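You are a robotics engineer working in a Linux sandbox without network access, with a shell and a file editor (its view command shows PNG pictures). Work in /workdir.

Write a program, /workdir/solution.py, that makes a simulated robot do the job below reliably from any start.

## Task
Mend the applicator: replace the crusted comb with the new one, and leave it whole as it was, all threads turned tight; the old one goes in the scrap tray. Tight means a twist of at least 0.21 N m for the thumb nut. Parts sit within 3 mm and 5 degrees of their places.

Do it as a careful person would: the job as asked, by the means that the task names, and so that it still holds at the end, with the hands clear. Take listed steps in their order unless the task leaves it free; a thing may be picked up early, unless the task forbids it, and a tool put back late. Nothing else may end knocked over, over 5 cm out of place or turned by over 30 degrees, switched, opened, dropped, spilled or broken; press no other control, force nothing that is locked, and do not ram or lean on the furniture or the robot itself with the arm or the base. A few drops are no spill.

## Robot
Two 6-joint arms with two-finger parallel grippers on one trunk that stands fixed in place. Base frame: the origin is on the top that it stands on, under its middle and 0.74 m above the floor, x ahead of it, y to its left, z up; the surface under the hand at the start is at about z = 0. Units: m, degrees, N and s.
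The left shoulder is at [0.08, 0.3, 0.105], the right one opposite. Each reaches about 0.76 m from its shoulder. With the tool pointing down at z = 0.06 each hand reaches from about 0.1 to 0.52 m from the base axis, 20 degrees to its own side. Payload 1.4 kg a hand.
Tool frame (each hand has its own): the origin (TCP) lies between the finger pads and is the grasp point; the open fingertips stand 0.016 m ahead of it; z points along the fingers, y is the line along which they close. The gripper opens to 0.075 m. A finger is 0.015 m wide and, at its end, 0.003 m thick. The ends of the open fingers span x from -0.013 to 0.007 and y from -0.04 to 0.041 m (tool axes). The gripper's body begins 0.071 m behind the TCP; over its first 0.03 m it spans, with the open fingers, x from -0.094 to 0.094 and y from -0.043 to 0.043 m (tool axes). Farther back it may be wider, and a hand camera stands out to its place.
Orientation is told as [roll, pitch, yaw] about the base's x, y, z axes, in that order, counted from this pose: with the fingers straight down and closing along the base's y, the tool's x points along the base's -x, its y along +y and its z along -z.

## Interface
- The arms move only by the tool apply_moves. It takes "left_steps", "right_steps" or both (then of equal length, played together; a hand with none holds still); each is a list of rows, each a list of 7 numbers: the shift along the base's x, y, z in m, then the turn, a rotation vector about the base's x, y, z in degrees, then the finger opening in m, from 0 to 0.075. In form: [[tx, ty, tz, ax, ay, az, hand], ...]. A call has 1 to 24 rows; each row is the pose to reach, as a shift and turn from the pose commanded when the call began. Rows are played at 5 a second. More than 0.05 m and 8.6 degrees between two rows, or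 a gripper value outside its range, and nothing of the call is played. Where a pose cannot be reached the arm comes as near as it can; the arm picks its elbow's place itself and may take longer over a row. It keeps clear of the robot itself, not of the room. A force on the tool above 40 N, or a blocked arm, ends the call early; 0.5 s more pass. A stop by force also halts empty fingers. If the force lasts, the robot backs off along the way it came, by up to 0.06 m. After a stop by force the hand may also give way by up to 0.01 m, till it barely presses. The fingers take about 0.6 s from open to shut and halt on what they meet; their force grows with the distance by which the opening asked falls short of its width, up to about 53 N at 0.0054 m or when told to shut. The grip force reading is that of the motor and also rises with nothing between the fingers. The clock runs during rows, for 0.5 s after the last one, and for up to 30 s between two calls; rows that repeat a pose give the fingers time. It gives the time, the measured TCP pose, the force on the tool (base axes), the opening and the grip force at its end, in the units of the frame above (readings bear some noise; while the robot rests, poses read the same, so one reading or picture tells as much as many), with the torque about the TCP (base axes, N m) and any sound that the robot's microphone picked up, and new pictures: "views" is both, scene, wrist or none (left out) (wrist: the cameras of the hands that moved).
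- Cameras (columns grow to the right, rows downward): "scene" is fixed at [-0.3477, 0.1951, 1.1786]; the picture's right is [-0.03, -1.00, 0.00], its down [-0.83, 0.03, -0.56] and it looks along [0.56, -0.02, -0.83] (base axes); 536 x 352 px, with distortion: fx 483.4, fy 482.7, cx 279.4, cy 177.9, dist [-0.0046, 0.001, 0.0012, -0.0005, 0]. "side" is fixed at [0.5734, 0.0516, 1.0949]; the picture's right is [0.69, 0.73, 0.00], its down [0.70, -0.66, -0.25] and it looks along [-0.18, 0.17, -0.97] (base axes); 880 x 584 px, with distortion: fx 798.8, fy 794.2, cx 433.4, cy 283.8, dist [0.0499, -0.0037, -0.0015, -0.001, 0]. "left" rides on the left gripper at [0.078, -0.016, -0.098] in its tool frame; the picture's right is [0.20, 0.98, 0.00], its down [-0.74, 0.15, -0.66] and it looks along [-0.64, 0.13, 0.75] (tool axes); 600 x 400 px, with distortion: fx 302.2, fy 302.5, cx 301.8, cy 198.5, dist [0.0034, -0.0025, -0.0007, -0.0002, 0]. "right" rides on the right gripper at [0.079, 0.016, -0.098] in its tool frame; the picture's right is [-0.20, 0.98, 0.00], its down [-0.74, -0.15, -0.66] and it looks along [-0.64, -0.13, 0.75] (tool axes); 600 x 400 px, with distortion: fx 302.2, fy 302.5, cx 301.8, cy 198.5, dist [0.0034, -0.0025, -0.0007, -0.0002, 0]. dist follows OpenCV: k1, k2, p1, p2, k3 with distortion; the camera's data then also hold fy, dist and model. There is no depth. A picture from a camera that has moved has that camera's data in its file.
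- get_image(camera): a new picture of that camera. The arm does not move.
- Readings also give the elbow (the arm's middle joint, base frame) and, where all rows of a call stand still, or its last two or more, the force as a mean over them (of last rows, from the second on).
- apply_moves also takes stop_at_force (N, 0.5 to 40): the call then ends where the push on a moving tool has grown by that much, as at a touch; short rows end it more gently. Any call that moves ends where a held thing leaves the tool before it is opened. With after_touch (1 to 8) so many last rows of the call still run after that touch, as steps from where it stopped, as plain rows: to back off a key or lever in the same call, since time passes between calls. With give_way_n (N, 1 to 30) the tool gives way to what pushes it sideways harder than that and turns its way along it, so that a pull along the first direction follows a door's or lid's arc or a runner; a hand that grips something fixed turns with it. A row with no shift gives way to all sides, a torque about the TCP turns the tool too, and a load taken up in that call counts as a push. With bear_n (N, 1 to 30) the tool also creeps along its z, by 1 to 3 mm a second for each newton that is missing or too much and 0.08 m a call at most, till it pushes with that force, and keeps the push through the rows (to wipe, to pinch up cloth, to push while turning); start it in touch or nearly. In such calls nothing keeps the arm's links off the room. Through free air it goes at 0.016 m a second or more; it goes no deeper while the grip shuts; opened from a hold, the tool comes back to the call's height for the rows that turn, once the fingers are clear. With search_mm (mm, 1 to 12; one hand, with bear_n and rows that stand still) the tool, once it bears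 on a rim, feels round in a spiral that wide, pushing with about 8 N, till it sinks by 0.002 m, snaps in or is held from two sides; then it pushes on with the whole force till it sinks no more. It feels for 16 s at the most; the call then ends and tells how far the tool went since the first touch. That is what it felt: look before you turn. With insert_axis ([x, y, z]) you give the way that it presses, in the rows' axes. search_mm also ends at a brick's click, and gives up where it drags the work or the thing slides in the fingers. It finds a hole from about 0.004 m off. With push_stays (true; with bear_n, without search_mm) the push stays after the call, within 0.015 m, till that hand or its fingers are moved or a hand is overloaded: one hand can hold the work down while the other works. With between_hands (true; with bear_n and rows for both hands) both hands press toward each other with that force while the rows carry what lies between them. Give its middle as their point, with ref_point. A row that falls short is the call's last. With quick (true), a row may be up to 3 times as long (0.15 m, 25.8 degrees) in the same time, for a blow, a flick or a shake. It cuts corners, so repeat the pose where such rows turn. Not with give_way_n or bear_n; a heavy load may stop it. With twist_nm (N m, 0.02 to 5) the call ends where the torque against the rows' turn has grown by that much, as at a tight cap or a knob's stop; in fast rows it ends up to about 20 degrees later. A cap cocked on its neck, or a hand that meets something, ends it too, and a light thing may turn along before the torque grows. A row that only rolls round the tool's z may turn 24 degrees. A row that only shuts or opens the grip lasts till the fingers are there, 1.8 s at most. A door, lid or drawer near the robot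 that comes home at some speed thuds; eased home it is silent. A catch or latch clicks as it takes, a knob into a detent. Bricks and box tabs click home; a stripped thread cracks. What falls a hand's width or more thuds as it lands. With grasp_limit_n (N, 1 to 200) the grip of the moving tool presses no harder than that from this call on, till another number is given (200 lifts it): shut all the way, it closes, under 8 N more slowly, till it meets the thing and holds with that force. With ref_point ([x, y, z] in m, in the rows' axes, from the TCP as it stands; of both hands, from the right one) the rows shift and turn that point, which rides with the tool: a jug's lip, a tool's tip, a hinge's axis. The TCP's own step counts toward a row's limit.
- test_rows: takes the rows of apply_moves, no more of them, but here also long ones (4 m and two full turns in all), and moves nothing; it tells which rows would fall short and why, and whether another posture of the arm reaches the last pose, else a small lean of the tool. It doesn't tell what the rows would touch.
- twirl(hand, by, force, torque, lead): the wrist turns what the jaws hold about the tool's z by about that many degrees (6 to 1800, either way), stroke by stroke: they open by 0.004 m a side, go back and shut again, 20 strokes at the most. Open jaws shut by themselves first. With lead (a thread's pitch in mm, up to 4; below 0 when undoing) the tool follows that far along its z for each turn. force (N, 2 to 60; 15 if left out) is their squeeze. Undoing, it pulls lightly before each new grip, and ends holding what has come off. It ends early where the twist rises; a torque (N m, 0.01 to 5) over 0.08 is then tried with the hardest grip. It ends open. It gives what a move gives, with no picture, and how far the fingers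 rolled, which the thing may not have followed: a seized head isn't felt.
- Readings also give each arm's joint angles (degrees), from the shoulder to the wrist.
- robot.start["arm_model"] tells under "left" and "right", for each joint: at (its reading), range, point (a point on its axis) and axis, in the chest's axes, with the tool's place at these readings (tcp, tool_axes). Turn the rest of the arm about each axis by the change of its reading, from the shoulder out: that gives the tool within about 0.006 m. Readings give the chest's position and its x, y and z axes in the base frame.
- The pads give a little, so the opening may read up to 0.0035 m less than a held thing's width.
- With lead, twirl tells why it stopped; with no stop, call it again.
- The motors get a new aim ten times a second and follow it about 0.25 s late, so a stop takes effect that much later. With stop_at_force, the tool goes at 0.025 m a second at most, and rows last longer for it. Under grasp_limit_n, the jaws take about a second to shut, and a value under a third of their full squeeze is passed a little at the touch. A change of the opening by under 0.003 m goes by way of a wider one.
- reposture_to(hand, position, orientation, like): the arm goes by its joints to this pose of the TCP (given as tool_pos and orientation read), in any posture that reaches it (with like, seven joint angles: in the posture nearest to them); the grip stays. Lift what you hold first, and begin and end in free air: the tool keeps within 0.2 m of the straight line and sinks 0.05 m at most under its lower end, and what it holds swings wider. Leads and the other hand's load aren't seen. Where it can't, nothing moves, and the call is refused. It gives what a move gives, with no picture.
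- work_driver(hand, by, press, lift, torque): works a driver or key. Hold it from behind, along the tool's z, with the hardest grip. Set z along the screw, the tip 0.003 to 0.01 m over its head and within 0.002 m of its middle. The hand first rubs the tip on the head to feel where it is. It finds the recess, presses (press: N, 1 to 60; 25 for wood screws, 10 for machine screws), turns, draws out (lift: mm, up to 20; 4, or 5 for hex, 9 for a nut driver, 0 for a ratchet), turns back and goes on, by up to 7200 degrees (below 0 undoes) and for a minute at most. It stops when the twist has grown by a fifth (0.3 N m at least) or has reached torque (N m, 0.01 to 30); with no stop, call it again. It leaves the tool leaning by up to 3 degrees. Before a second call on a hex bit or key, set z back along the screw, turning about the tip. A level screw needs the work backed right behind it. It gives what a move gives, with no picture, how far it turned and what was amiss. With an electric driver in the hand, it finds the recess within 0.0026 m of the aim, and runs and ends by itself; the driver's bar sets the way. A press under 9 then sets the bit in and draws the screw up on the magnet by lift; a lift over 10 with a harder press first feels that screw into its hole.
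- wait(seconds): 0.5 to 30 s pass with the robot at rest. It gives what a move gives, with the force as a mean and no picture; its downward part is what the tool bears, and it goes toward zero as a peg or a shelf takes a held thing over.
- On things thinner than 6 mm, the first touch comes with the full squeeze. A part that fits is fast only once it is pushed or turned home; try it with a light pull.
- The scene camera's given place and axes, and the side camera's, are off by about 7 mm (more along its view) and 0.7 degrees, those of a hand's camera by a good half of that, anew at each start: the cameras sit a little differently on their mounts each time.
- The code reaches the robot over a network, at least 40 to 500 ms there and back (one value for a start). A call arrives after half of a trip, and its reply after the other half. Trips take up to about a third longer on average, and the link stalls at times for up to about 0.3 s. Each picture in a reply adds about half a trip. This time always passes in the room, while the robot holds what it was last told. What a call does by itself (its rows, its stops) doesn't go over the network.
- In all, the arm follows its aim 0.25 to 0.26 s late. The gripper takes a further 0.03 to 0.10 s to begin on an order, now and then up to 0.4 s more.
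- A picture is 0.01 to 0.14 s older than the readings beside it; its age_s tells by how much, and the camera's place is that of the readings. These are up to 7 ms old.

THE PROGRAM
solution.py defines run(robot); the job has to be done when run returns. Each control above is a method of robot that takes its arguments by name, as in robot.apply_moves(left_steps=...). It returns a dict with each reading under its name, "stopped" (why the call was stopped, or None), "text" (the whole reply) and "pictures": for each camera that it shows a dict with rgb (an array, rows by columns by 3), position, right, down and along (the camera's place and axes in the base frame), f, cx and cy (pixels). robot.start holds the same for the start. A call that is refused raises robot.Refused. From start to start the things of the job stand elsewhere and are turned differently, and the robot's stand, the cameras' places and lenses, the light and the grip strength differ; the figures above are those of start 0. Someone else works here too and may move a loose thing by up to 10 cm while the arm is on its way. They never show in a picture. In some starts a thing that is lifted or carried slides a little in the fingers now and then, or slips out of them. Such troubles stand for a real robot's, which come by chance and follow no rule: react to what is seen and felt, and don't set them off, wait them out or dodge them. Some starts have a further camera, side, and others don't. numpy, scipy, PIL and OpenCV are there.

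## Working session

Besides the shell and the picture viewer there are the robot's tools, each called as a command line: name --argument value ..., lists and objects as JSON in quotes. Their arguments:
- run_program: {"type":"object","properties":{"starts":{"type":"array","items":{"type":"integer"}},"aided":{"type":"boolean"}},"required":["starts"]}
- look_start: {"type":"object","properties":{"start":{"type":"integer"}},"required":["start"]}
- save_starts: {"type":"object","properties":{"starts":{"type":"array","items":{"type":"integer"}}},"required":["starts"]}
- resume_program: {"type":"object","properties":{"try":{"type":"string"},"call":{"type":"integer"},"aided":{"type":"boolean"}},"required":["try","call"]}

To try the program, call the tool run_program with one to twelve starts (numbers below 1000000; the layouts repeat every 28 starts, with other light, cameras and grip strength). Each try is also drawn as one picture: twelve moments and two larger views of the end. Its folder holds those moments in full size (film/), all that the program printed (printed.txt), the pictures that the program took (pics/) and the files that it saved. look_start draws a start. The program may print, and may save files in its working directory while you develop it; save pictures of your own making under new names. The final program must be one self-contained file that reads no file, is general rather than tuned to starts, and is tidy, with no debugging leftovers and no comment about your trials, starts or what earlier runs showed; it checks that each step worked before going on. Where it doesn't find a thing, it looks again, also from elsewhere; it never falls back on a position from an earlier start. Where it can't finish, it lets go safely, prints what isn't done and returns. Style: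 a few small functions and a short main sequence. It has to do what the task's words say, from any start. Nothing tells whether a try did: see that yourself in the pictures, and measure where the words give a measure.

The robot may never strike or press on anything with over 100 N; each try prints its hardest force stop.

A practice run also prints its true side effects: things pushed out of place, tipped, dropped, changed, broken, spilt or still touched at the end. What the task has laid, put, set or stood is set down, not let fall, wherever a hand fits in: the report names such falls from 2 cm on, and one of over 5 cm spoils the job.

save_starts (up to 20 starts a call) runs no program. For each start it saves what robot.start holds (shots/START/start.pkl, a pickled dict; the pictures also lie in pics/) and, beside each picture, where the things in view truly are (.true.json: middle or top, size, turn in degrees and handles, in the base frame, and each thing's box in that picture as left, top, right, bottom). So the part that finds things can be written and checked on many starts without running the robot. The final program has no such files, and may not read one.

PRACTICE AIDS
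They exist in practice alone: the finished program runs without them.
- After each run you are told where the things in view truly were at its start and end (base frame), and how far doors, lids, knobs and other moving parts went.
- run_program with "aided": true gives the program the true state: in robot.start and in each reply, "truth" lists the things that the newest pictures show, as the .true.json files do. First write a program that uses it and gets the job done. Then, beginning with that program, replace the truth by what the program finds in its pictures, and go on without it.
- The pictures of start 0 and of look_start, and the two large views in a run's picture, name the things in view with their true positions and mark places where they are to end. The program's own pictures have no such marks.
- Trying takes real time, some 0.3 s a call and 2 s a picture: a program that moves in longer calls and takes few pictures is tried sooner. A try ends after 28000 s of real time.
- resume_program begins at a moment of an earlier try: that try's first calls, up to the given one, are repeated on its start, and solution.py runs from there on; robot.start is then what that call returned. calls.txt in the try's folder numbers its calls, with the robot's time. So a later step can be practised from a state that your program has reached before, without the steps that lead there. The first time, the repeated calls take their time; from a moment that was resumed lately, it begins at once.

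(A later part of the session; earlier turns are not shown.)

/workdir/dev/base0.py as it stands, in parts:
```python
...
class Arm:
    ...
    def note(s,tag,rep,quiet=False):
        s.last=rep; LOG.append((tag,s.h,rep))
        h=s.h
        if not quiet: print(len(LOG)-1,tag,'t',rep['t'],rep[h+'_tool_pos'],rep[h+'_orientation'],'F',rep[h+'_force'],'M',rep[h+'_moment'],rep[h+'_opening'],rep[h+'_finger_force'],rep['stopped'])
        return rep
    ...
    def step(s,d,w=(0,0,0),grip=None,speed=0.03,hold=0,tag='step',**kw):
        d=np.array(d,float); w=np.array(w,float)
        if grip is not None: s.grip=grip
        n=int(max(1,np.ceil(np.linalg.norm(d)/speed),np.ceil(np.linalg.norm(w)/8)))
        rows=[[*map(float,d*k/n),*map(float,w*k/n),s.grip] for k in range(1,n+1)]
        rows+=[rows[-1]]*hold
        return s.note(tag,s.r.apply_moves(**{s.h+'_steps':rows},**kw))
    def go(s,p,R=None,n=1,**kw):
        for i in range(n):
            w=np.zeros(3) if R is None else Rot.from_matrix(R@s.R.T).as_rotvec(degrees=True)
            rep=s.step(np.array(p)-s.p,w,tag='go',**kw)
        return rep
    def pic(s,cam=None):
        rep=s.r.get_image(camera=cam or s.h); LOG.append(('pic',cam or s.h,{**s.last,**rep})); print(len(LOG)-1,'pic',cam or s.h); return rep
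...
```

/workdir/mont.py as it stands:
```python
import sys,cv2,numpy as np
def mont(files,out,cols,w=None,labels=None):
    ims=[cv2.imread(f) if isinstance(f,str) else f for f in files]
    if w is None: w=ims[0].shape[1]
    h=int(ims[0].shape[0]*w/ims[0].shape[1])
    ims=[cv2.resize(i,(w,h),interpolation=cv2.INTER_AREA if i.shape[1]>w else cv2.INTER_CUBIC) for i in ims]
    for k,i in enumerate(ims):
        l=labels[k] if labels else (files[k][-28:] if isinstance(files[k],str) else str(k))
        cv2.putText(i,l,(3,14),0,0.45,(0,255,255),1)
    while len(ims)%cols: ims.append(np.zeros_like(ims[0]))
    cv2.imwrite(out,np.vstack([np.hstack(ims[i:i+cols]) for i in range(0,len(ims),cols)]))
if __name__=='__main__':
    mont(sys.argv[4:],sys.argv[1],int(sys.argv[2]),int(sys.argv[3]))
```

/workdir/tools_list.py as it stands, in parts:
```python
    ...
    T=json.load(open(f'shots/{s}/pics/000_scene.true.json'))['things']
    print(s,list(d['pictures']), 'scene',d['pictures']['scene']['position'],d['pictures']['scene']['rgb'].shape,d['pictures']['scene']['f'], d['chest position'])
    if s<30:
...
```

View /workdir/tmp/m1.png

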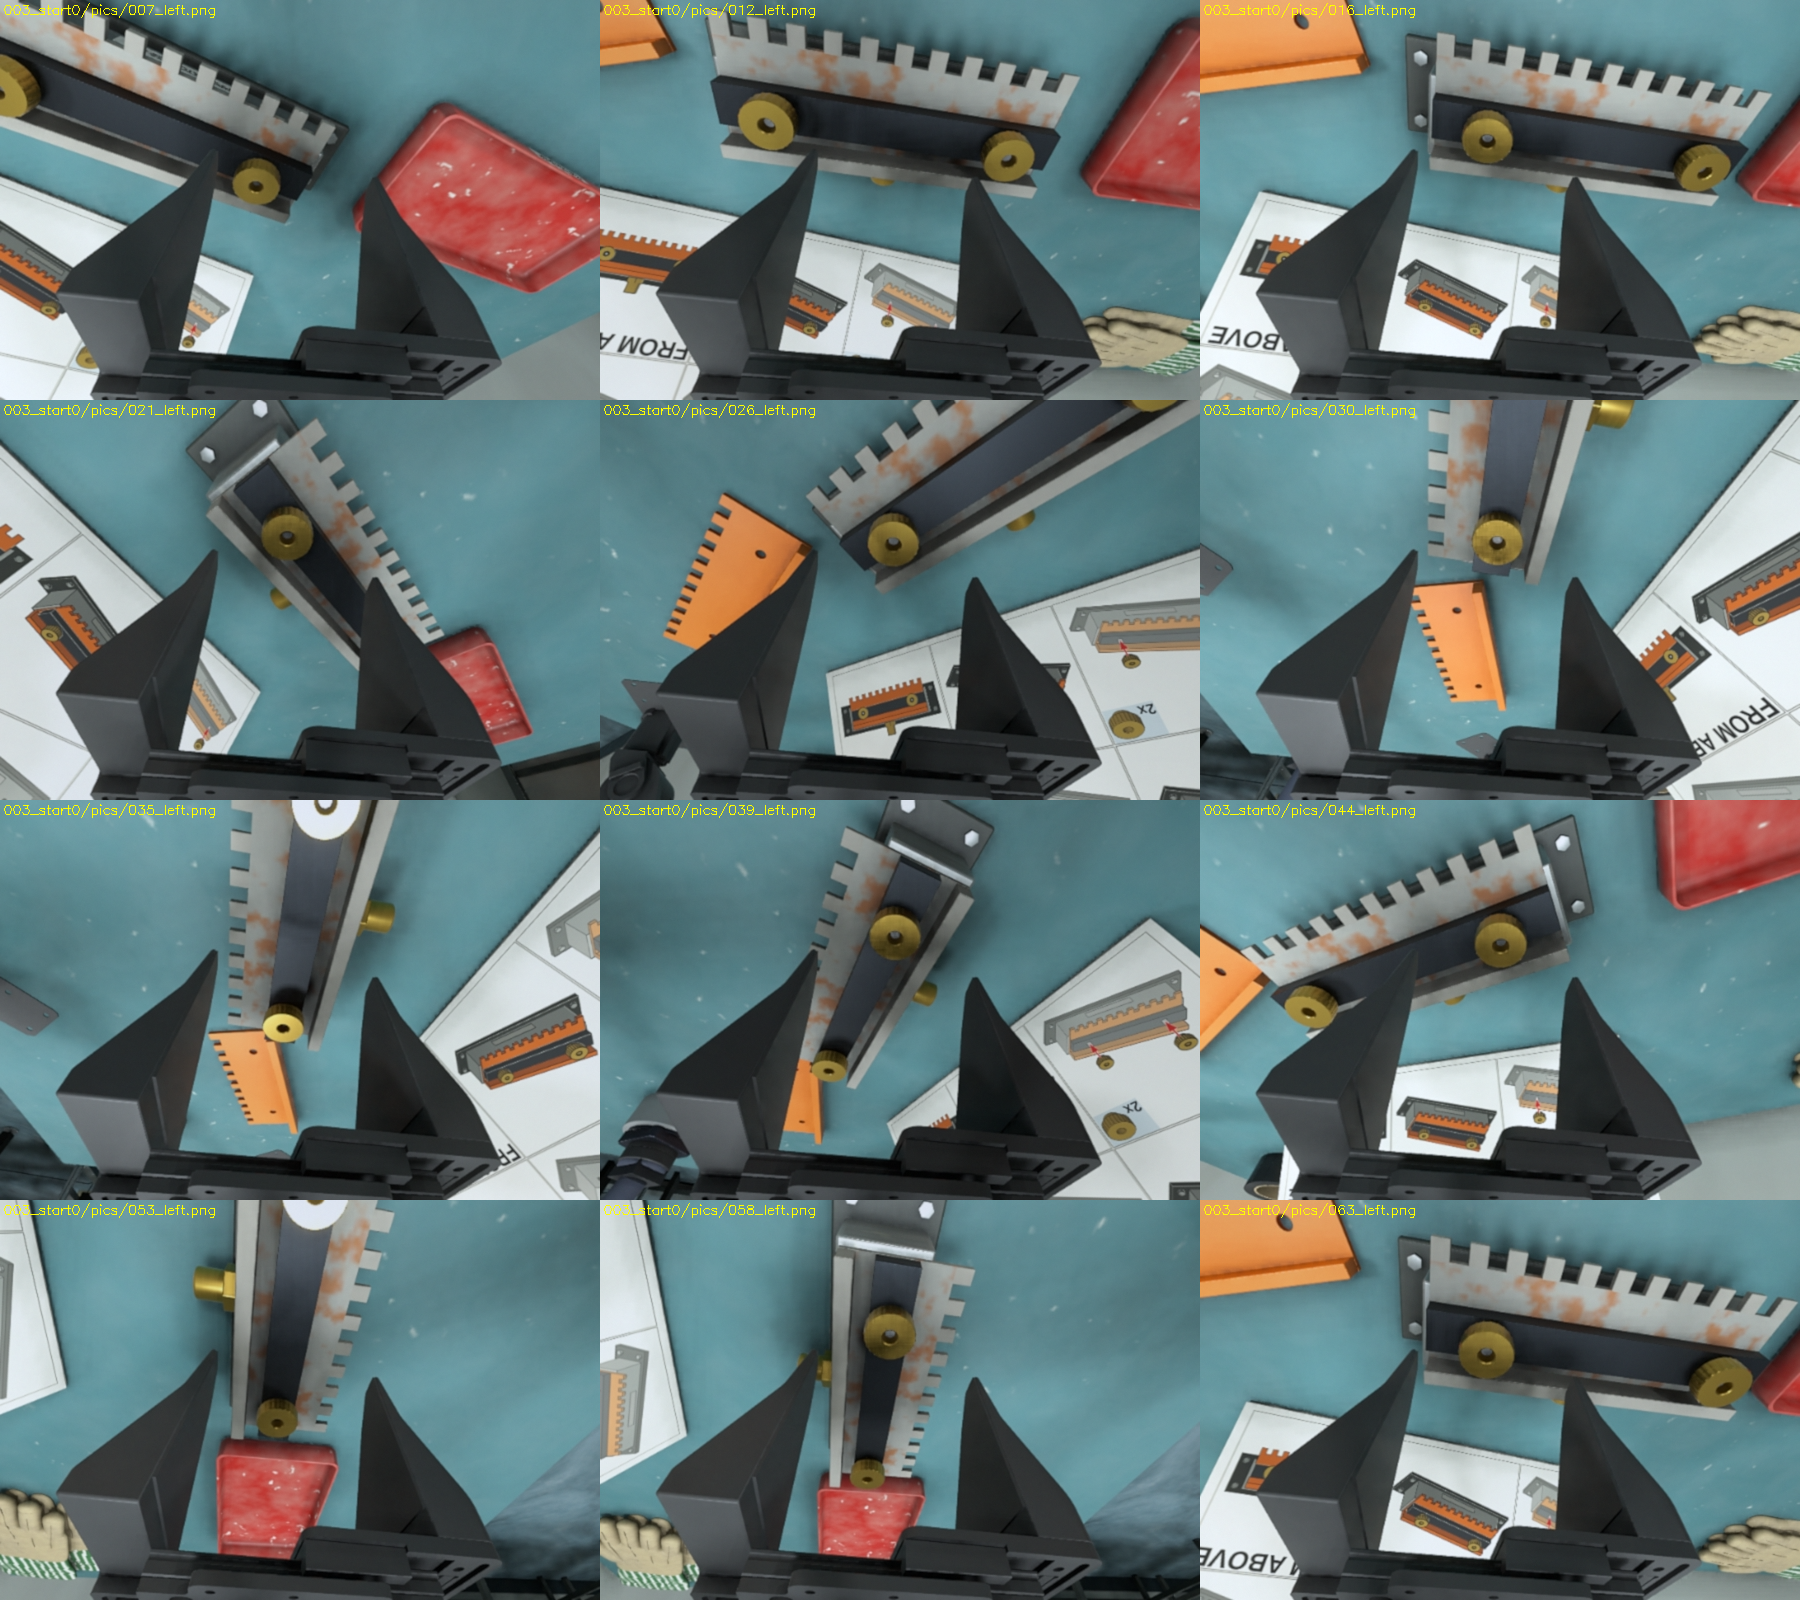

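```bash
cd /workdir; cat > dev/vis0.py <<'E'
import numpy as np, cv2, pickle
from scipy.spatial.transform import Rotation as Rot
from scipy.ndimage import map_coordinates
from scipy.optimize import least_squares
DOWN=np.diag([-1.,1,-1])
def pose(p=(0,0,0),R=np.eye(3)):
    T=np.eye(4); T[:3,:3]=R; T[:3,3]=p; return T
def rz(d): return Rot.from_euler('z',d,degrees=True).as_matrix()
def twist(v): return pose(v[:3],Rot.from_rotvec(v[3:]).as_matrix())
def untwist(T): return np.r_[T[:3,3],Rot.from_matrix(T[:3,:3]).as_rotvec()]
def show(T):
    v=untwist(T); return np.r_[v[:3]*1000,np.degrees(v[3:])].round(2)
def app(T,P): return P@T[:3,:3].T+T[:3,3]
inv=np.linalg.inv
def campose(pic):
    R=np.array([pic['right'],pic['down'],pic['along']]).T
    return pose(pic['position'],Rot.from_matrix(R).as_matrix())
def toolpose(rep,h): return pose(rep[h+'_tool_pos'],Rot.from_euler('xyz',rep[h+'_orientation'],degrees=True).as_matrix()@DOWN)
class View:
    def __init__(s,pic):
        s.K=np.array([[pic['f'],0,pic['cx']],[0,pic.get('fy',pic['f']),pic['cy']],[0,0,1]])
        s.rgb=cv2.undistort(np.ascontiguousarray(pic['rgb']),s.K,np.array(pic.get('dist',np.zeros(5)),float))
        s.T=campose(pic)
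        g=cv2.GaussianBlur(np.sqrt(s.rgb.astype(np.float32)+10)*16,(0,0),0.8)
        s.gx=cv2.Sobel(g,cv2.CV_32F,1,0)/8; s.gy=cv2.Sobel(g,cv2.CV_32F,0,1)/8
        s.mask=np.ones(g.shape[:2],np.uint8); s.mask[:3]=0;s.mask[-3:]=0;s.mask[:,:3]=0;s.mask[:,-3:]=0
    def px(s,P): return P[...,:2]/np.maximum(P[...,2:],1e-3)*[s.K[0,0],s.K[1,1]]+s.K[:2,2]
    def edge(s,uv,n):
        m=uv.astype(np.float32)
        gx=cv2.remap(s.gx,m,None,cv2.INTER_LINEAR); gy=cv2.remap(s.gy,m,None,cv2.INTER_LINEAR)
        a=np.linalg.norm(gx*n[:,None,0:1]+gy*n[:,None,1:2],axis=-1); b=np.linalg.norm(gx*n[:,None,1:2]-gy*n[:,None,0:1],axis=-1)
        return np.maximum(a-b,0)*cv2.remap(s.mask,m,None,cv2.INTER_NEAREST)
def line(a,b,n):
    a=np.array(a,float);b=np.array(b,float);t=(np.arange(n)+1)/(n+1) if n<4 else (np.arange(n)+.5)/n
    return np.c_[a+t[:,None]*(b-a),np.tile((b-a)/np.linalg.norm(b-a),(n,1))]
def ring(x,y,z,r,n):
    a=np.arange(n)*2*np.pi/n
    return np.c_[x+r*np.cos(a),y+r*np.sin(a),z+0*a,-np.sin(a),np.cos(a),0*a]
def hidden(P,eye,boxes,cyls):
    D=eye-P; h=np.zeros(len(P),bool); e=1.5e-4
    D=np.where(abs(D)<1e-9,1e-9,D)
    for lo,hi in boxes:
        a=(np.array(lo)+e-P)/D;b=(np.array(hi)-e-P)/D
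        h|=np.maximum(np.minimum(a,b).max(1),0)<np.minimum(np.maximum(a,b).min(1),1)
    for x,y,r,z0,z1 in cyls:
        a=(z0+e-P[:,2])/D[:,2];b=(z1-e-P[:,2])/D[:,2]
        t0=np.maximum(np.minimum(a,b),0);t1=np.maximum(a,b)
        Q=P[:,:2]-[x,y];t=np.clip(-(Q*D[:,:2]).sum(1)/(D[:,:2]**2).sum(1),t0,t1)
        h|=(t0<t1)&(np.linalg.norm(Q+t[:,None]*D[:,:2],axis=1)<r-e)
    return h
def visible(v,T,model):
    eye=inv(T)[:3,3]
    E,boxes,cyls=model(eye)
    P=app(T,E[:,:3]);uv=v.px(P);H,W=v.mask.shape
    ok=~hidden(E[:,:3],eye,boxes,cyls)&(P[:,2]>0.02)&(v.mask[np.clip(uv[:,1],0,H-1).astype(int),np.clip(uv[:,0],0,W-1).astype(int)]>0)
    return E,ok
def normals(v,T,E):
    uv=v.px(app(T,E[:,:3]));t=v.px(app(T,E[:,:3]+1e-4*E[:,3:]))-uv;t/=np.linalg.norm(t,axis=1)[:,None]+1e-12
    return uv,np.c_[-t[:,1],t[:,0]]
def match(v,uv,n,reach):
    s=np.arange(-reach,reach+.01,0.25)
    e=v.edge(uv[:,None]+s[None,:,None]*n[:,None],n)
    e=cv2.GaussianBlur(e,(9,1),1.5)
    pk=np.zeros(e.shape,bool);pk[:,1:-1]=(e[:,1:-1]>=e[:,:-2])&(e[:,1:-1]>e[:,2:])
    sc=pk*(e/(e+4))*np.exp(-.5*(s/(.6*reach))**2)
    k=sc.argmax(1);i=np.arange(len(k));st=e[i,k]*pk[i,k]
    return s[k],st**2/(st**2+9)
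def refine(v,T,model,reaches=(8,6,4,3,2,2,2)):
    for r in reaches:
        E,ok=visible(v,T,model);E=E[ok];uv,n=normals(v,T,E);d,w=match(v,uv,n,r)
        J=np.stack([((v.px(app(T@twist(np.eye(6)[k]*1e-5),E[:,:3]))-uv)*n).sum(1)/1e-5 for k in range(6)],1)
        x=np.zeros(6)
        for it in range(4):
            res=d-J@x;ww=w/(1+(res/(r/4))**2)
            x=np.linalg.solve(J.T@(J*ww[:,None])+np.diag([1e4]*3+[1e2]*3),J.T@(ww*d))
        T=T@twist(x)
    return T,(w*(abs(res)<1)).mean()
def coarse(v,T,model,reach=36):
    E,ok=visible(v,T,model);E=E[ok][::2];best=[]
    g=np.arange(-reach,reach+1,2.);S=np.stack(np.meshgrid(g,g),-1).reshape(-1,2)
    for a in (-6,-4,-2,0,2,4,6):
        T1=pose(R=rz(a))@T;uv,n=normals(v,T1,E);e=v.edge(uv[:,None]+S[None],n);sc=(e/(e+4)).mean(0);k=sc.argmax()
        best.append((sc[k],twist(np.r_[0,0,0,-S[k,1]/v.K[0,0],S[k,0]/v.K[0,0],0])@T1))
    best.sort(key=lambda b:-b[0])
    return max((refine(v,b[1],model,(12,10,8,6,4,3,2,2,2)) for b in best[:4]),key=lambda r:r[1])
def draw(v,T,model,im=None,k=2,col=(0,255,255)):
    if im is None:
        im=v.rgb[...,::-1].copy();im[v.mask==0,0]+=25
        im=cv2.resize(im,None,fx=k,fy=k,interpolation=cv2.INTER_CUBIC)
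    E,ok=visible(v,T,model)
    for u in v.px(app(T,E[ok,:3])): cv2.circle(im,tuple(np.round(((u+.5)*k-.5)*16).astype(int)),14,col,-1,cv2.LINE_AA,4)
    return im
def boxe(lo,hi,nx,ny,nz,skip=()):
    L=[]
    for z in (lo[2],hi[2]):
        for y in (lo[1],hi[1]): L.append(line((lo[0],y,z),(hi[0],y,z),nx))
        for x in (lo[0],hi[0]): L.append(line((x,lo[1],z),(x,hi[1],z),ny))
    for x in (lo[0],hi[0]):
        for y in (lo[1],hi[1]):
            if nz: L.append(line((x,y,lo[2]),(x,y,hi[2]),nz))
    return L
def cyle(x,y,r,z0,z1,eye,n,m):
    d=eye[:2]-[x,y];a=np.arctan2(d[1],d[0]);b=np.arccos(min(1,r/np.linalg.norm(d)))
    return [ring(x,y,z0,r,n),ring(x,y,z1,r,n)]+[line((x+r*np.cos(c),y+r*np.sin(c),z0),(x+r*np.cos(c),y+r*np.sin(c),z1),m) for c in (a+b,a-b)]
G=dict(tw=.0105,td=.012,ty=-.046,ry0=.026,ry1=.034,nz0=.078,nr=.015,nh=.0045,bw=.013,nz1=.09,hr=.005,ct=.005,rh=.022)
def comb(g,z0,eye):
    z=z0+g['ct'];p=(.21-g['tw'])/9;y0=g['ty'];y1=y0+g['td'];L=[];B=[]
    for i in range(10):
        a=-.105+i*p;b=a+g['tw'];B.append(((a,y0,z0),(b,y1+.001,z)))
        for zz in (z,z0):
            L+=[line((a,y0,zz),(b,y0,zz),2),line((a,y0,zz),(a,y1,zz),3),line((b,y0,zz),(b,y1,zz),3)]
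            if i<9:L.append(line((b,y1,zz),(a+p,y1,zz),2))
    r0,r1,t=g['ry0'],g['ry1'],z0+g['rh']
    for x in(-.105,.105): L+=[line((x,y1,z),(x,r0,z),14),line((x,y1,z0),(x,r1,z0),14),line((x,r0,z),(x,r0,t),4),line((x,r1,z0),(x,r1,t),4),line((x,r0,t),(x,r1,t),3)]
    for y,zz in((r0,z),(r0,t),(r1,t),(r1,z0)):L.append(line((-.105,y,zz),(.105,y,zz),40))
    L+=[ring(x,0,z,g['hr'],14) for x in(-.07,.07)]
    return L,B+[((-.105,y1,z0),(.105,r1,z)),((-.105,r0,z0),(.105,r1,t))]
def top(g):
    def m(eye):
        L,B=comb(g,.055,eye);lo,hi=(-.105,-g['bw'],.06),(.105,g['bw'],.072);B.append((lo,hi));L+=boxe(lo,hi,40,6,3);C=[]
        for x in(-.07,.07):
            C.append((x,0,g['nr'],g['nz0'],g['nz1']));L+=cyle(*C[-1],eye,30,3)+[ring(x,0,g['nz1'],g['nh'],12)]
        return np.vstack(L),B,C
    return m
def bundle(items,g,keys,iters=4):
    """items: [view,T,maker]"""
    g=dict(g)
    for it in range(iters):
        rows=[];rhs=[];N=len(items)
        for i,(v,T,mk) in enumerate(items):
            E,ok=visible(v,T,mk(g));E=E[ok];uv,n=normals(v,T,E);d,w=match(v,uv,n,3 if it<2 else 2);eye=inv(T)[:3,3]
            J=np.zeros((len(E),6*N+len(keys)))
            for k in range(6):J[:,6*i+k]=((v.px(app(T@twist(np.eye(6)[k]*1e-5),E[:,:3]))-uv)*n).sum(1)/1e-5
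            for k,key in enumerate(keys):J[:,6*N+k]=((v.px(app(T,mk({**g,key:g[key]+1e-5})(eye)[0][ok,:3]))-uv)*n).sum(1)/1e-5
            rows.append(J);rhs.append(np.c_[d,w])
        J=np.vstack(rows);d,w=np.vstack(rhs).T;x=np.zeros(J.shape[1])
        for _ in range(5):
            ww=w/(1+((d-J@x)/.6)**2);x=np.linalg.solve(J.T@(J*ww[:,None])+np.eye(len(x))*1e2,J.T@(ww*d))
        for i in range(N):items[i][1]=items[i][1]@twist(x[6*i:6*i+6])
        for k,key in enumerate(keys):g[key]+=x[6*N+k]
    print({k:round(float(g[k])*1000,2) for k in keys})
    return g
E
cat > dev/a1.py <<'E'
import sys;sys.path.insert(0,'dev');sys.path.insert(0,'.')
from vis0 import *
from mont import mont
np.set_printoptions(suppress=True,linewidth=160)
LOG=pickle.load(open('runs/003_start0/log.pkl','rb'))
A=pose([0.40305,0.16263,0],rz(-135));items=[];reps=[]
for tag,h,rep in LOG:
    if tag=='pic' and h=='left':
        v=View(rep['pictures']['left'])
        cv2.fillPoly(v.mask,[np.array([(216,144),(223,160),(210,260),(188,345),(290,350),(300,320),(350,322),(360,185),(375,172),(480,300),(508,360),(470,400),(85,400),(50,292),(85,250)])],0)
        T,q=coarse(v,inv(v.T)@A,top(G));items.append([v,T,top]);reps.append(rep);print(round(q,2),end=' ')
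g=bundle(items,G,['tw','td','ty','ry0','ry1','nz0','nr','nh','bw','nz1','rh'],6)
for (v,T,_),rep in zip(items,reps):
    tool=toolpose(rep,'left');X=inv(tool)@v.T;true=A@inv(T)@inv(X)
    print(rep['left_joint angles'],'base dp',((true-tool)[:3,3]*1000).round(1),'dR',show(true@inv(tool))[3:],'tool',show(inv(tool)@true))
print(X.round(4))
pickle.dump([(r,A@inv(i[1])) for r,i in zip(reps,items)],open('tmp/true0.pkl','wb'))
mont([draw(items[i][0],items[i][1],top(g)) for i in (2,7,11,13)],'tmp/m1.png',2,900)
E
time python3 dev/a1.py
```

```text
0.39 0.48 0.36 0.51 0.53 0.54 0.51 0.51 0.53 0.29 0.3 0.52 0.45 0.5 {'tw': 9.46, 'td': 11.16, 'ty': -46.12, 'ry0': 24.25, 'ry1': 33.95, 'nz0': 79.51, 'nr': 14.57, 'nh': 4.29, 'bw': 12.77, 'nz1': 90.02, 'rh': 21.01}
[0.3, 25.9, 0.0, 68.6, 86.1, 89.7, 0.4] base dp [ 2.9  7.  13.3] dR [ 1.75  3.7  -2.44] tool [ -2.78   6.91 -13.35  -1.79   3.7    2.4 ]
[10.6, 33.7, 0.0, 58.0, 87.7, 90.0, -18.0] base dp [-4.3  5.7  8.4] dR [ 2.19  2.65 -1.7 ] tool [ 6.41  3.02 -8.45 -0.63  3.37  1.72]
[24.2, 32.7, 0.0, 59.6, 87.9, 89.9, -20.9] base dp [-1.4  7.2  6.8] dR [ 2.16  1.96 -2.14] tool [ 6.06  4.07 -6.78 -0.14  2.92  2.13]
[33.8, 27.1, 0.0, 67.2, 85.5, 90.0, -11.2] base dp [-0.8  9.3  7.2] dR [ 2.58  2.11 -2.13] tool [ 7.08  6.02 -7.17 -0.33  3.31  2.14]
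[28.8, 25.8, 0.0, 69.4, 84.7, 89.9, 29.0] base dp [-6.4  3.1  6.6] dR [ 2.21  2.33 -2.31] tool [ 6.35  3.14 -6.63 -2.21  2.32  2.31]
[38.1, 22.6, 0.0, 74.0, 83.1, 89.8, -52.0] base dp [5.4 9.5 6.1] dR [ 2.38  1.22 -2.12] tool [ 9.43  5.45 -6.14  1.23  2.38  2.11]
[39.9, 15.0, 0.0, 84.0, 80.7, 90.0, -95.5] base dp [10.3  5.4  4. ] dR [ 1.84  0.66 -2.03] tool [11.16  3.4  -4.    1.78  0.81  2.03]
[28.4, 18.8, 0.0, 79.7, 81.9, 90.1, -106.6] base dp [9.4 4.8 5.7] dR [ 1.53  0.61 -1.99] tool [ 9.98  3.19 -5.69  1.51  0.67  1.98]
[18.8, 27.8, 0.0, 66.3, 85.8, 90.0, -101.2] base dp [7.5 4.9 6.2] dR [ 1.24  0.73 -2.15] tool [ 8.04  4.03 -6.19  1.25  0.71  2.15]
[17.9, 34.4, 0.0, 57.2, 87.4, 89.9, -58.0] base dp [-1.2  1.2  3.7] dR [ 5.92 -2.1  -0.26] tool [ 1.44 -0.86 -3.73 -3.47  5.22  0.37]
[16.0, 37.2, 0.0, 53.4, 87.5, 89.9, -33.1] base dp [-4.1  3.5  5.4] dR [ 4.28 -0.88  0.46] tool [ 5.17 -0.78 -5.55 -3.48  2.67 -0.32]
[15.8, 27.1, 0.0, 67.6, 85.3, 89.9, 60.8] base dp [-5.9 -4.4  5.6] dR [ 2.04  2.59 -1.9 ] tool [ 7.25  1.06 -5.64 -3.28  0.39  1.89]
[25.6, 19.7, 0.0, 78.1, 82.1, 90.0, 70.6] base dp [-2.7  0.4  5.1] dR [ 0.96  2.97 -2.17] tool [ 1.59  2.19 -5.07 -2.78  1.42  2.17]
[33.9, 26.6, 0.0, 72.3, 80.7, 90.0, -11.2] base dp [-0.4  9.9  7. ] dR [ 2.49  1.97 -2.06] tool [ 7.24  6.74 -7.07 -0.34  3.15  2.07]
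[[ 0.204  -0.7377 -0.6435  0.079 ]
 [ 0.979   0.155   0.1326 -0.0161]
 [ 0.002  -0.657   0.7539 -0.0977]
 [ 0.      0.      0.      1.    ]]
real	0m6.631s
user	0m7.292s
sys	0m0.391s
```

View /workdir/tmp/m1.png

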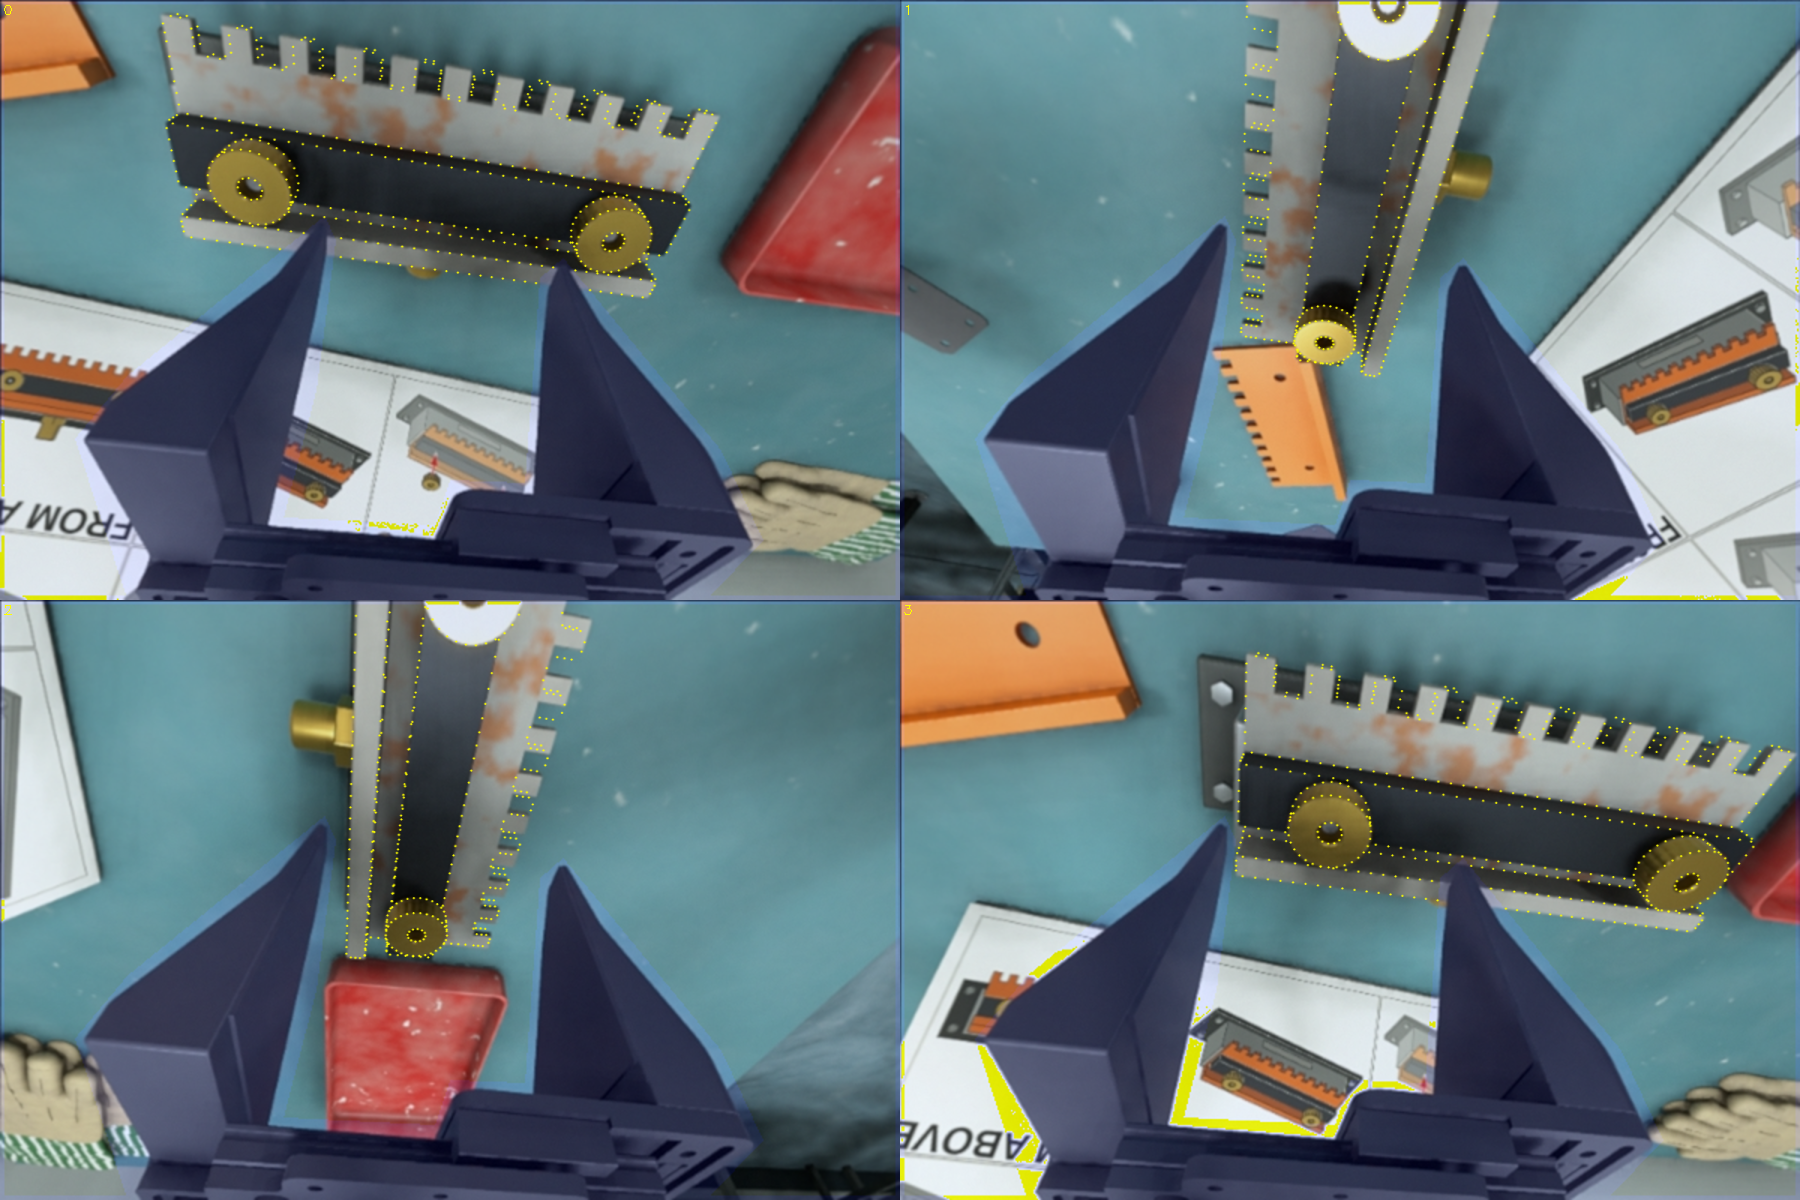

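```bash
cd /workdir; cat >> dev/vis0.py <<'E'
def rectify(v,T,z,x0,x1,y0,y1,k=6,grid=10,plane='z'):
    xs=np.arange(x0*k,x1*k)/k/1000;ys=np.arange(y1*k,y0*k,-1)/k/1000
    X,Y=np.meshgrid(xs,ys)
    P=np.stack({'z':[X,Y,0*X+z],'y':[X,0*X+z,Y],'x':[0*X+z,X,Y]}[plane],-1)
    im=cv2.remap(v.rgb[...,::-1].copy(),v.px(app(T,P)).astype(np.float32),None,cv2.INTER_CUBIC)
    for x in range(-300,300,grid):
        if x0<=x<x1:
            cv2.putText(im,str(x),((x-x0)*k-8,10),0,.35,(0,255,255),1)
            for y in range(-300,300,grid):
                if y0<y<=y1:
                    cv2.circle(im,((x-x0)*k,(y1-y)*k),1,(0,0,255),-1);cv2.putText(im,str(y),(0,(y1-y)*k+3),0,.35,(0,255,255),1)
    return im
E
cat >> dev/a1.py <<'E'
cv2.imwrite('tmp/m1.png',np.vstack([rectify(items[i][0],items[i][1],.06,-115,115,-55,-20) for i in (2,3,13)]))
E
python3 dev/a1.py >/dev/null
```

```text
(no output)
```

View /workdir/tmp/m1.png

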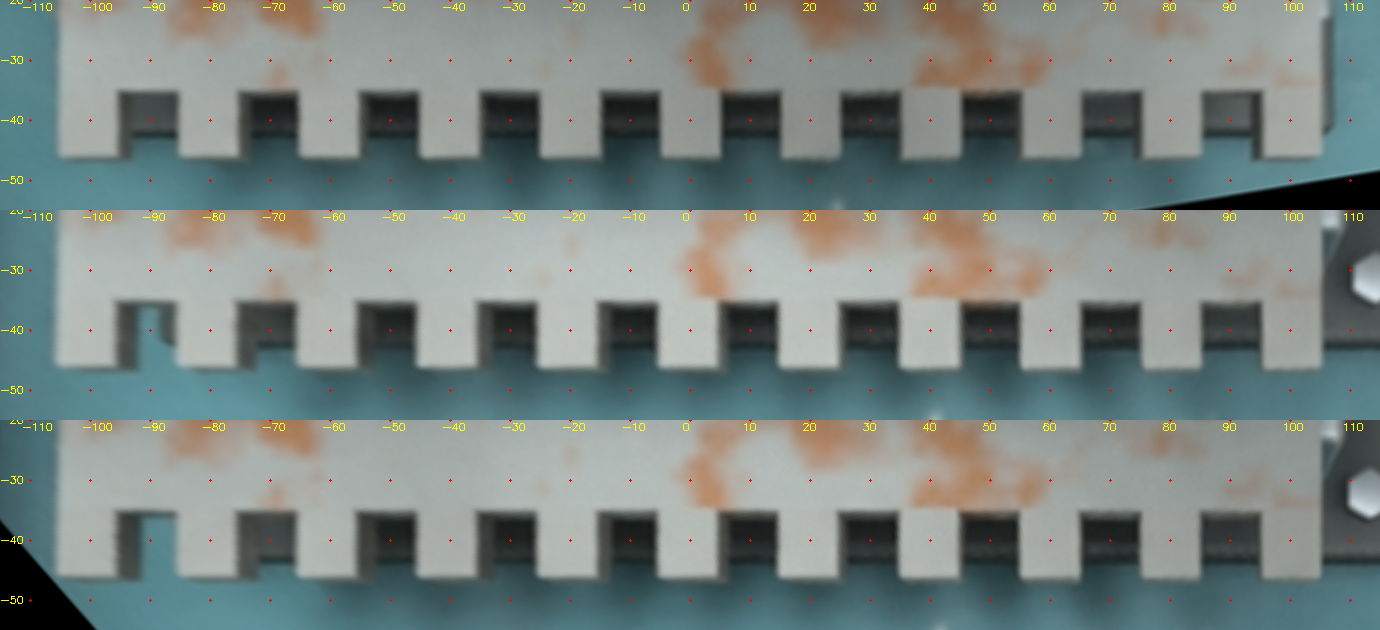

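```bash
cd /workdir; sed -i "s|p=(.21-g\['tw'\])/9|p=(.21-g['tw'])/10|; s|for i in range(10):|for i in range(11):|; s|if i<9:L|if i<10:L|; s|^G=dict.*|G=dict(tw=.01,td=.011,ty=-.046,ry0=.025,ry1=.034,nz0=.079,nr=.015,nh=.0043,bw=.013,nz1=.09,hr=.005,ct=.005,rh=.022)|" dev/vis0.py; python3 dev/a1.py | cut -c1-220 | head -15
cat > dev/a2.py <<'E'
import sys;sys.path.insert(0,'dev');sys.path.insert(0,'.')
from vis0 import *
from mont import mont
np.set_printoptions(suppress=True,linewidth=160)
ims=[]
for s in range(12):
    d=pickle.load(open(f'shots/{s}/start.pkl','rb'))
    p=d['pictures']['left'];v=View(p);X=inv(toolpose(d,'left'))@v.T
    print(s,show(X),p['f'],p['fy'],p['cx'],p['cy'],p['dist'],p['rgb'].shape,d['left_opening'],d['left_tool_pos'],d['right_tool_pos'])
    im=v.rgb[...,::-1].copy()
    for y in(-.0375,.0375):
        cv2.circle(im,tuple(v.px(app(inv(X),np.array([0,y,.016]))).round().astype(int)),3,(0,0,255),1)
    ims.append(im)
mont(ims[:9],'tmp/m1.png',3,540)
E
python3 dev/a2.py
```

```text
0.65 0.73 0.69 0.7 0.77 0.77 0.76 0.8 0.7 0.48 0.56 0.77 0.81 0.7 {'tw': 9.91, 'td': 10.94, 'ty': -46.14, 'ry0': 24.29, 'ry1': 34.06, 'nz0': 79.14, 'nr': 14.58, 'nh': 4.36, 'bw': 12.79, 'nz1': 89.86, 'rh': 20.97}
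[0.3, 25.9, 0.0, 68.6, 86.1, 89.7, 0.4] base dp [-5.7  0.   9.3] dR [ 1.06  2.37 -2.21] tool [ 5.75 -0.   -9.21 -1.09  2.38  2.19]
[10.6, 33.7, 0.0, 58.0, 87.7, 90.0, -18.0] base dp [-4.5  6.1  7.7] dR [ 1.83  2.34 -1.76] tool [ 6.79  3.2  -7.73 -0.47  2.92  1.78]
[24.2, 32.7, 0.0, 59.6, 87.9, 89.9, -20.9] base dp [-1.6  7.5  6.6] dR [ 1.87  1.72 -2.17] tool [ 6.47  4.16 -6.56 -0.11  2.55  2.16]
[33.8, 27.1, 0.0, 67.2, 85.5, 90.0, -11.2] base dp [-1.2  9.4  6.4] dR [ 2.33  1.59 -2.01] tool [ 7.48  5.77 -6.4  -0.52  2.77  2.02]
[28.8, 25.8, 0.0, 69.4, 84.7, 89.9, 29.0] base dp [-6.8  3.5  6.8] dR [ 1.9   2.12 -2.3 ] tool [ 6.81  3.51 -6.78 -1.9   2.12  2.3 ]
[38.1, 22.6, 0.0, 74.0, 83.1, 89.8, -52.0] base dp [5.3 9.6 6.2] dR [ 2.33  1.11 -2.13] tool [ 9.59  5.3  -6.2   1.12  2.33  2.13]
[39.9, 15.0, 0.0, 84.0, 80.7, 90.0, -95.5] base dp [10.6  5.7  5. ] dR [ 2.11  0.52 -1.96] tool [11.49  3.39 -4.98  1.87  1.11  1.97]
[28.4, 18.8, 0.0, 79.7, 81.9, 90.1, -106.6] base dp [9.4 4.7 5.9] dR [ 1.68  0.55 -1.96] tool [ 9.93  3.27 -5.88  1.58  0.81  1.95]
[18.8, 27.8, 0.0, 66.3, 85.8, 90.0, -101.2] base dp [7.5 4.8 6.5] dR [ 1.41  0.71 -2.09] tool [ 7.95  4.07 -6.43  1.32  0.86  2.09]
[17.9, 34.4, 0.0, 57.2, 87.4, 89.9, -58.0] base dp [-11.9  -8.    6.7] dR [ 2.24  1.68 -2.26] tool [ -4.94 -13.35  -6.87   1.11   2.55   2.28]
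[16.0, 37.2, 0.0, 53.4, 87.5, 89.9, -33.1] base dp [-2.1  6.4  7. ] dR [ 1.84  1.78 -2.22] tool [ 6.04  2.7  -7.14  0.21  2.52  2.26]
[15.8, 27.1, 0.0, 67.6, 85.3, 89.9, 60.8] base dp [-6.6 -3.4  6.4] dR [ 0.98  2.23 -1.89] tool [ 7.14  2.24 -6.38 -2.27  0.89  1.88]
[25.6, 19.7, 0.0, 78.1, 82.1, 90.0, 70.6] base dp [-7.3 -3.4  5.9] dR [ 1.24  2.01 -2.16] tool [ 7.52  2.75 -5.93 -2.3   0.55  2.16]
[33.9, 26.6, 0.0, 72.3, 80.7, 90.0, -11.2] base dp [-0.7  9.9  6.4] dR [ 2.25  1.51 -1.97] tool [ 7.51  6.51 -6.47 -0.5   2.66  1.98]
0 [ 78.68 -15.98 -97.99 -34.25 -27.98  74.68] 302.2 302.5 301.8 198.5 [ 0.0034 -0.0025 -0.0007 -0.0002  0.    ] (400, 600, 3) 0.0747 [0.3985, 0.2966, 0.1223] [0.3979, -0.298, 0.1254]
1 [ 78.18 -16.52 -98.04 -34.42 -28.07  74.75] 302.2 302.5 301.8 198.5 [ 0.0034 -0.0025 -0.0007 -0.0002  0.    ] (400, 600, 3) 0.0751 [0.3979, 0.296, 0.1124] [0.3979, -0.2965, 0.1189]
2 [ 79.23 -17.2  -98.23 -34.35 -27.88  74.68] 302.2 302.5 301.8 198.5 [ 0.0034 -0.0025 -0.0007 -0.0002  0.    ] (400, 600, 3) 0.0751 [0.3991, 0.2954, 0.108] [0.399, -0.2963, 0.1175]
3 [ 78.74 -16.74 -97.98 -34.49 -27.97  74.72] 302.2 302.5 301.8 198.5 [ 0.0034 -0.0025 -0.0007 -0.0002  0.    ] (400, 600, 3) 0.0751 [0.3969, 0.2969, 0.1201] [0.3048, -0.297, 0.1265]
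4 [ 78.87 -16.88 -98.02 -34.35 -28.01  74.66] 302.2 302.5 301.8 198.5 [ 0.0034 -0.0025 -0.0007 -0.0002  0.    ] (400, 600, 3) 0.0749 [0.3951, 0.2962, 0.1154] [0.3976, -0.3006, 0.1186]
5 [ 78.52 -16.91 -97.86 -34.45 -28.03  74.75] 302.2 302.5 301.8 198.5 [ 0.0034 -0.0025 -0.0007 -0.0002  0.    ] (400, 600, 3) 0.0751 [0.398, 0.2966, 0.112] [0.3982, -0.2964, 0.1192]
6 [ 79.41 -16.35 -98.09 -34.43 -27.93  74.78] 302.2 302.5 301.8 198.5 [ 0.0034 -0.0025 -0.0007 -0.0002  0.    ] (400, 600, 3) 0.075 [0.3988, 0.2962, 0.1248] [0.3968, -0.2972, 0.1265]
7 [ 78.28 -16.78 -98.3  -34.31 -28.09  74.75] 302.2 302.5 301.8 198.5 [ 0.0034 -0.0025 -0.0007 -0.0002  0.    ] (400, 600, 3) 0.0751 [0.398, 0.2962, 0.1119] [0.3987, -0.2972, 0.1188]
8 [ 78.5  -16.78 -98.19 -34.45 -27.84  74.72] 302.2 302.5 301.8 198.5 [ 0.0034 -0.0025 -0.0007 -0.0002  0.    ] (400, 600, 3) 0.075 [0.3971, 0.2968, 0.1099] [0.3979, -0.2966, 0.1165]
9 [ 77.86 -16.39 -98.28 -34.38 -27.98  74.64] 302.2 302.5 301.8 198.5 [ 0.0034 -0.0025 -0.0007 -0.0002  0.    ] (400, 600, 3) 0.075 [0.3984, 0.2958, 0.1131] [0.3976, -0.2963, 0.12]
10 [ 78.9  -16.21 -98.22 -34.35 -27.93  74.69] 302.2 302.5 301.8 198.5 [ 0.0034 -0.0025 -0.0007 -0.0002  0.    ] (400, 600, 3) 0.0747 [0.3978, 0.2966, 0.1259] [0.293, -0.3769, 0.1259]
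11 [ 78.58 -15.51 -98.14 -34.3  -27.96  74.64] 302.2 302.5 301.8 198.5 [ 0.0034 -0.0025 -0.0007 -0.0002  0.    ] (400, 600, 3) 0.0749 [0.3937, 0.2961, 0.1131] [0.3986, -0.2967, 0.119]
```

View /workdir/tmp/m1.png

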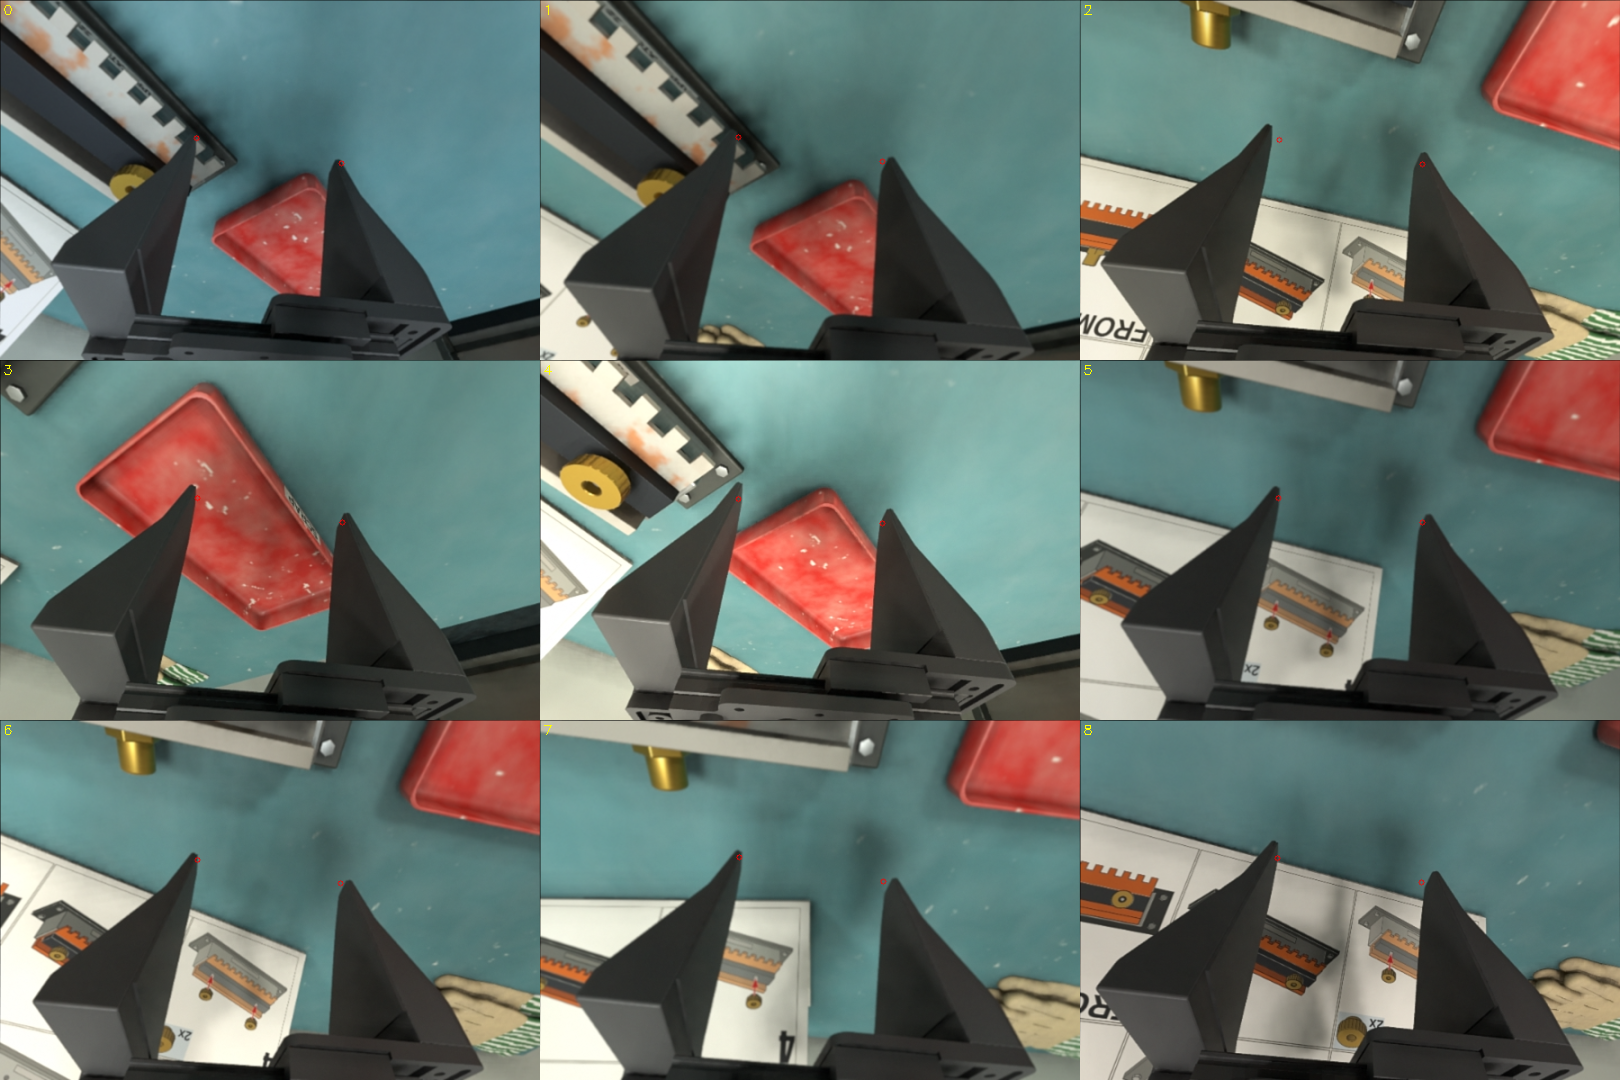

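```bash
cd /workdir; cat > dev/e2.py <<'E'
def main(robot):
    for h,p in(('left',[.27,.40,.15]),('right',[.27,-.22,.15])):
        L=Arm(robot,h);L.step([0,0,0]);L.go(p,rz(30 if h=='left' else 0)@DOWN)
        for g in(.075,.06,.045,.026,.009):
            L.step([0,0,0],grip=g,hold=2);L.pic()
E
cat dev/base0.py dev/e2.py > solution.py
```

```text
(no output)
```

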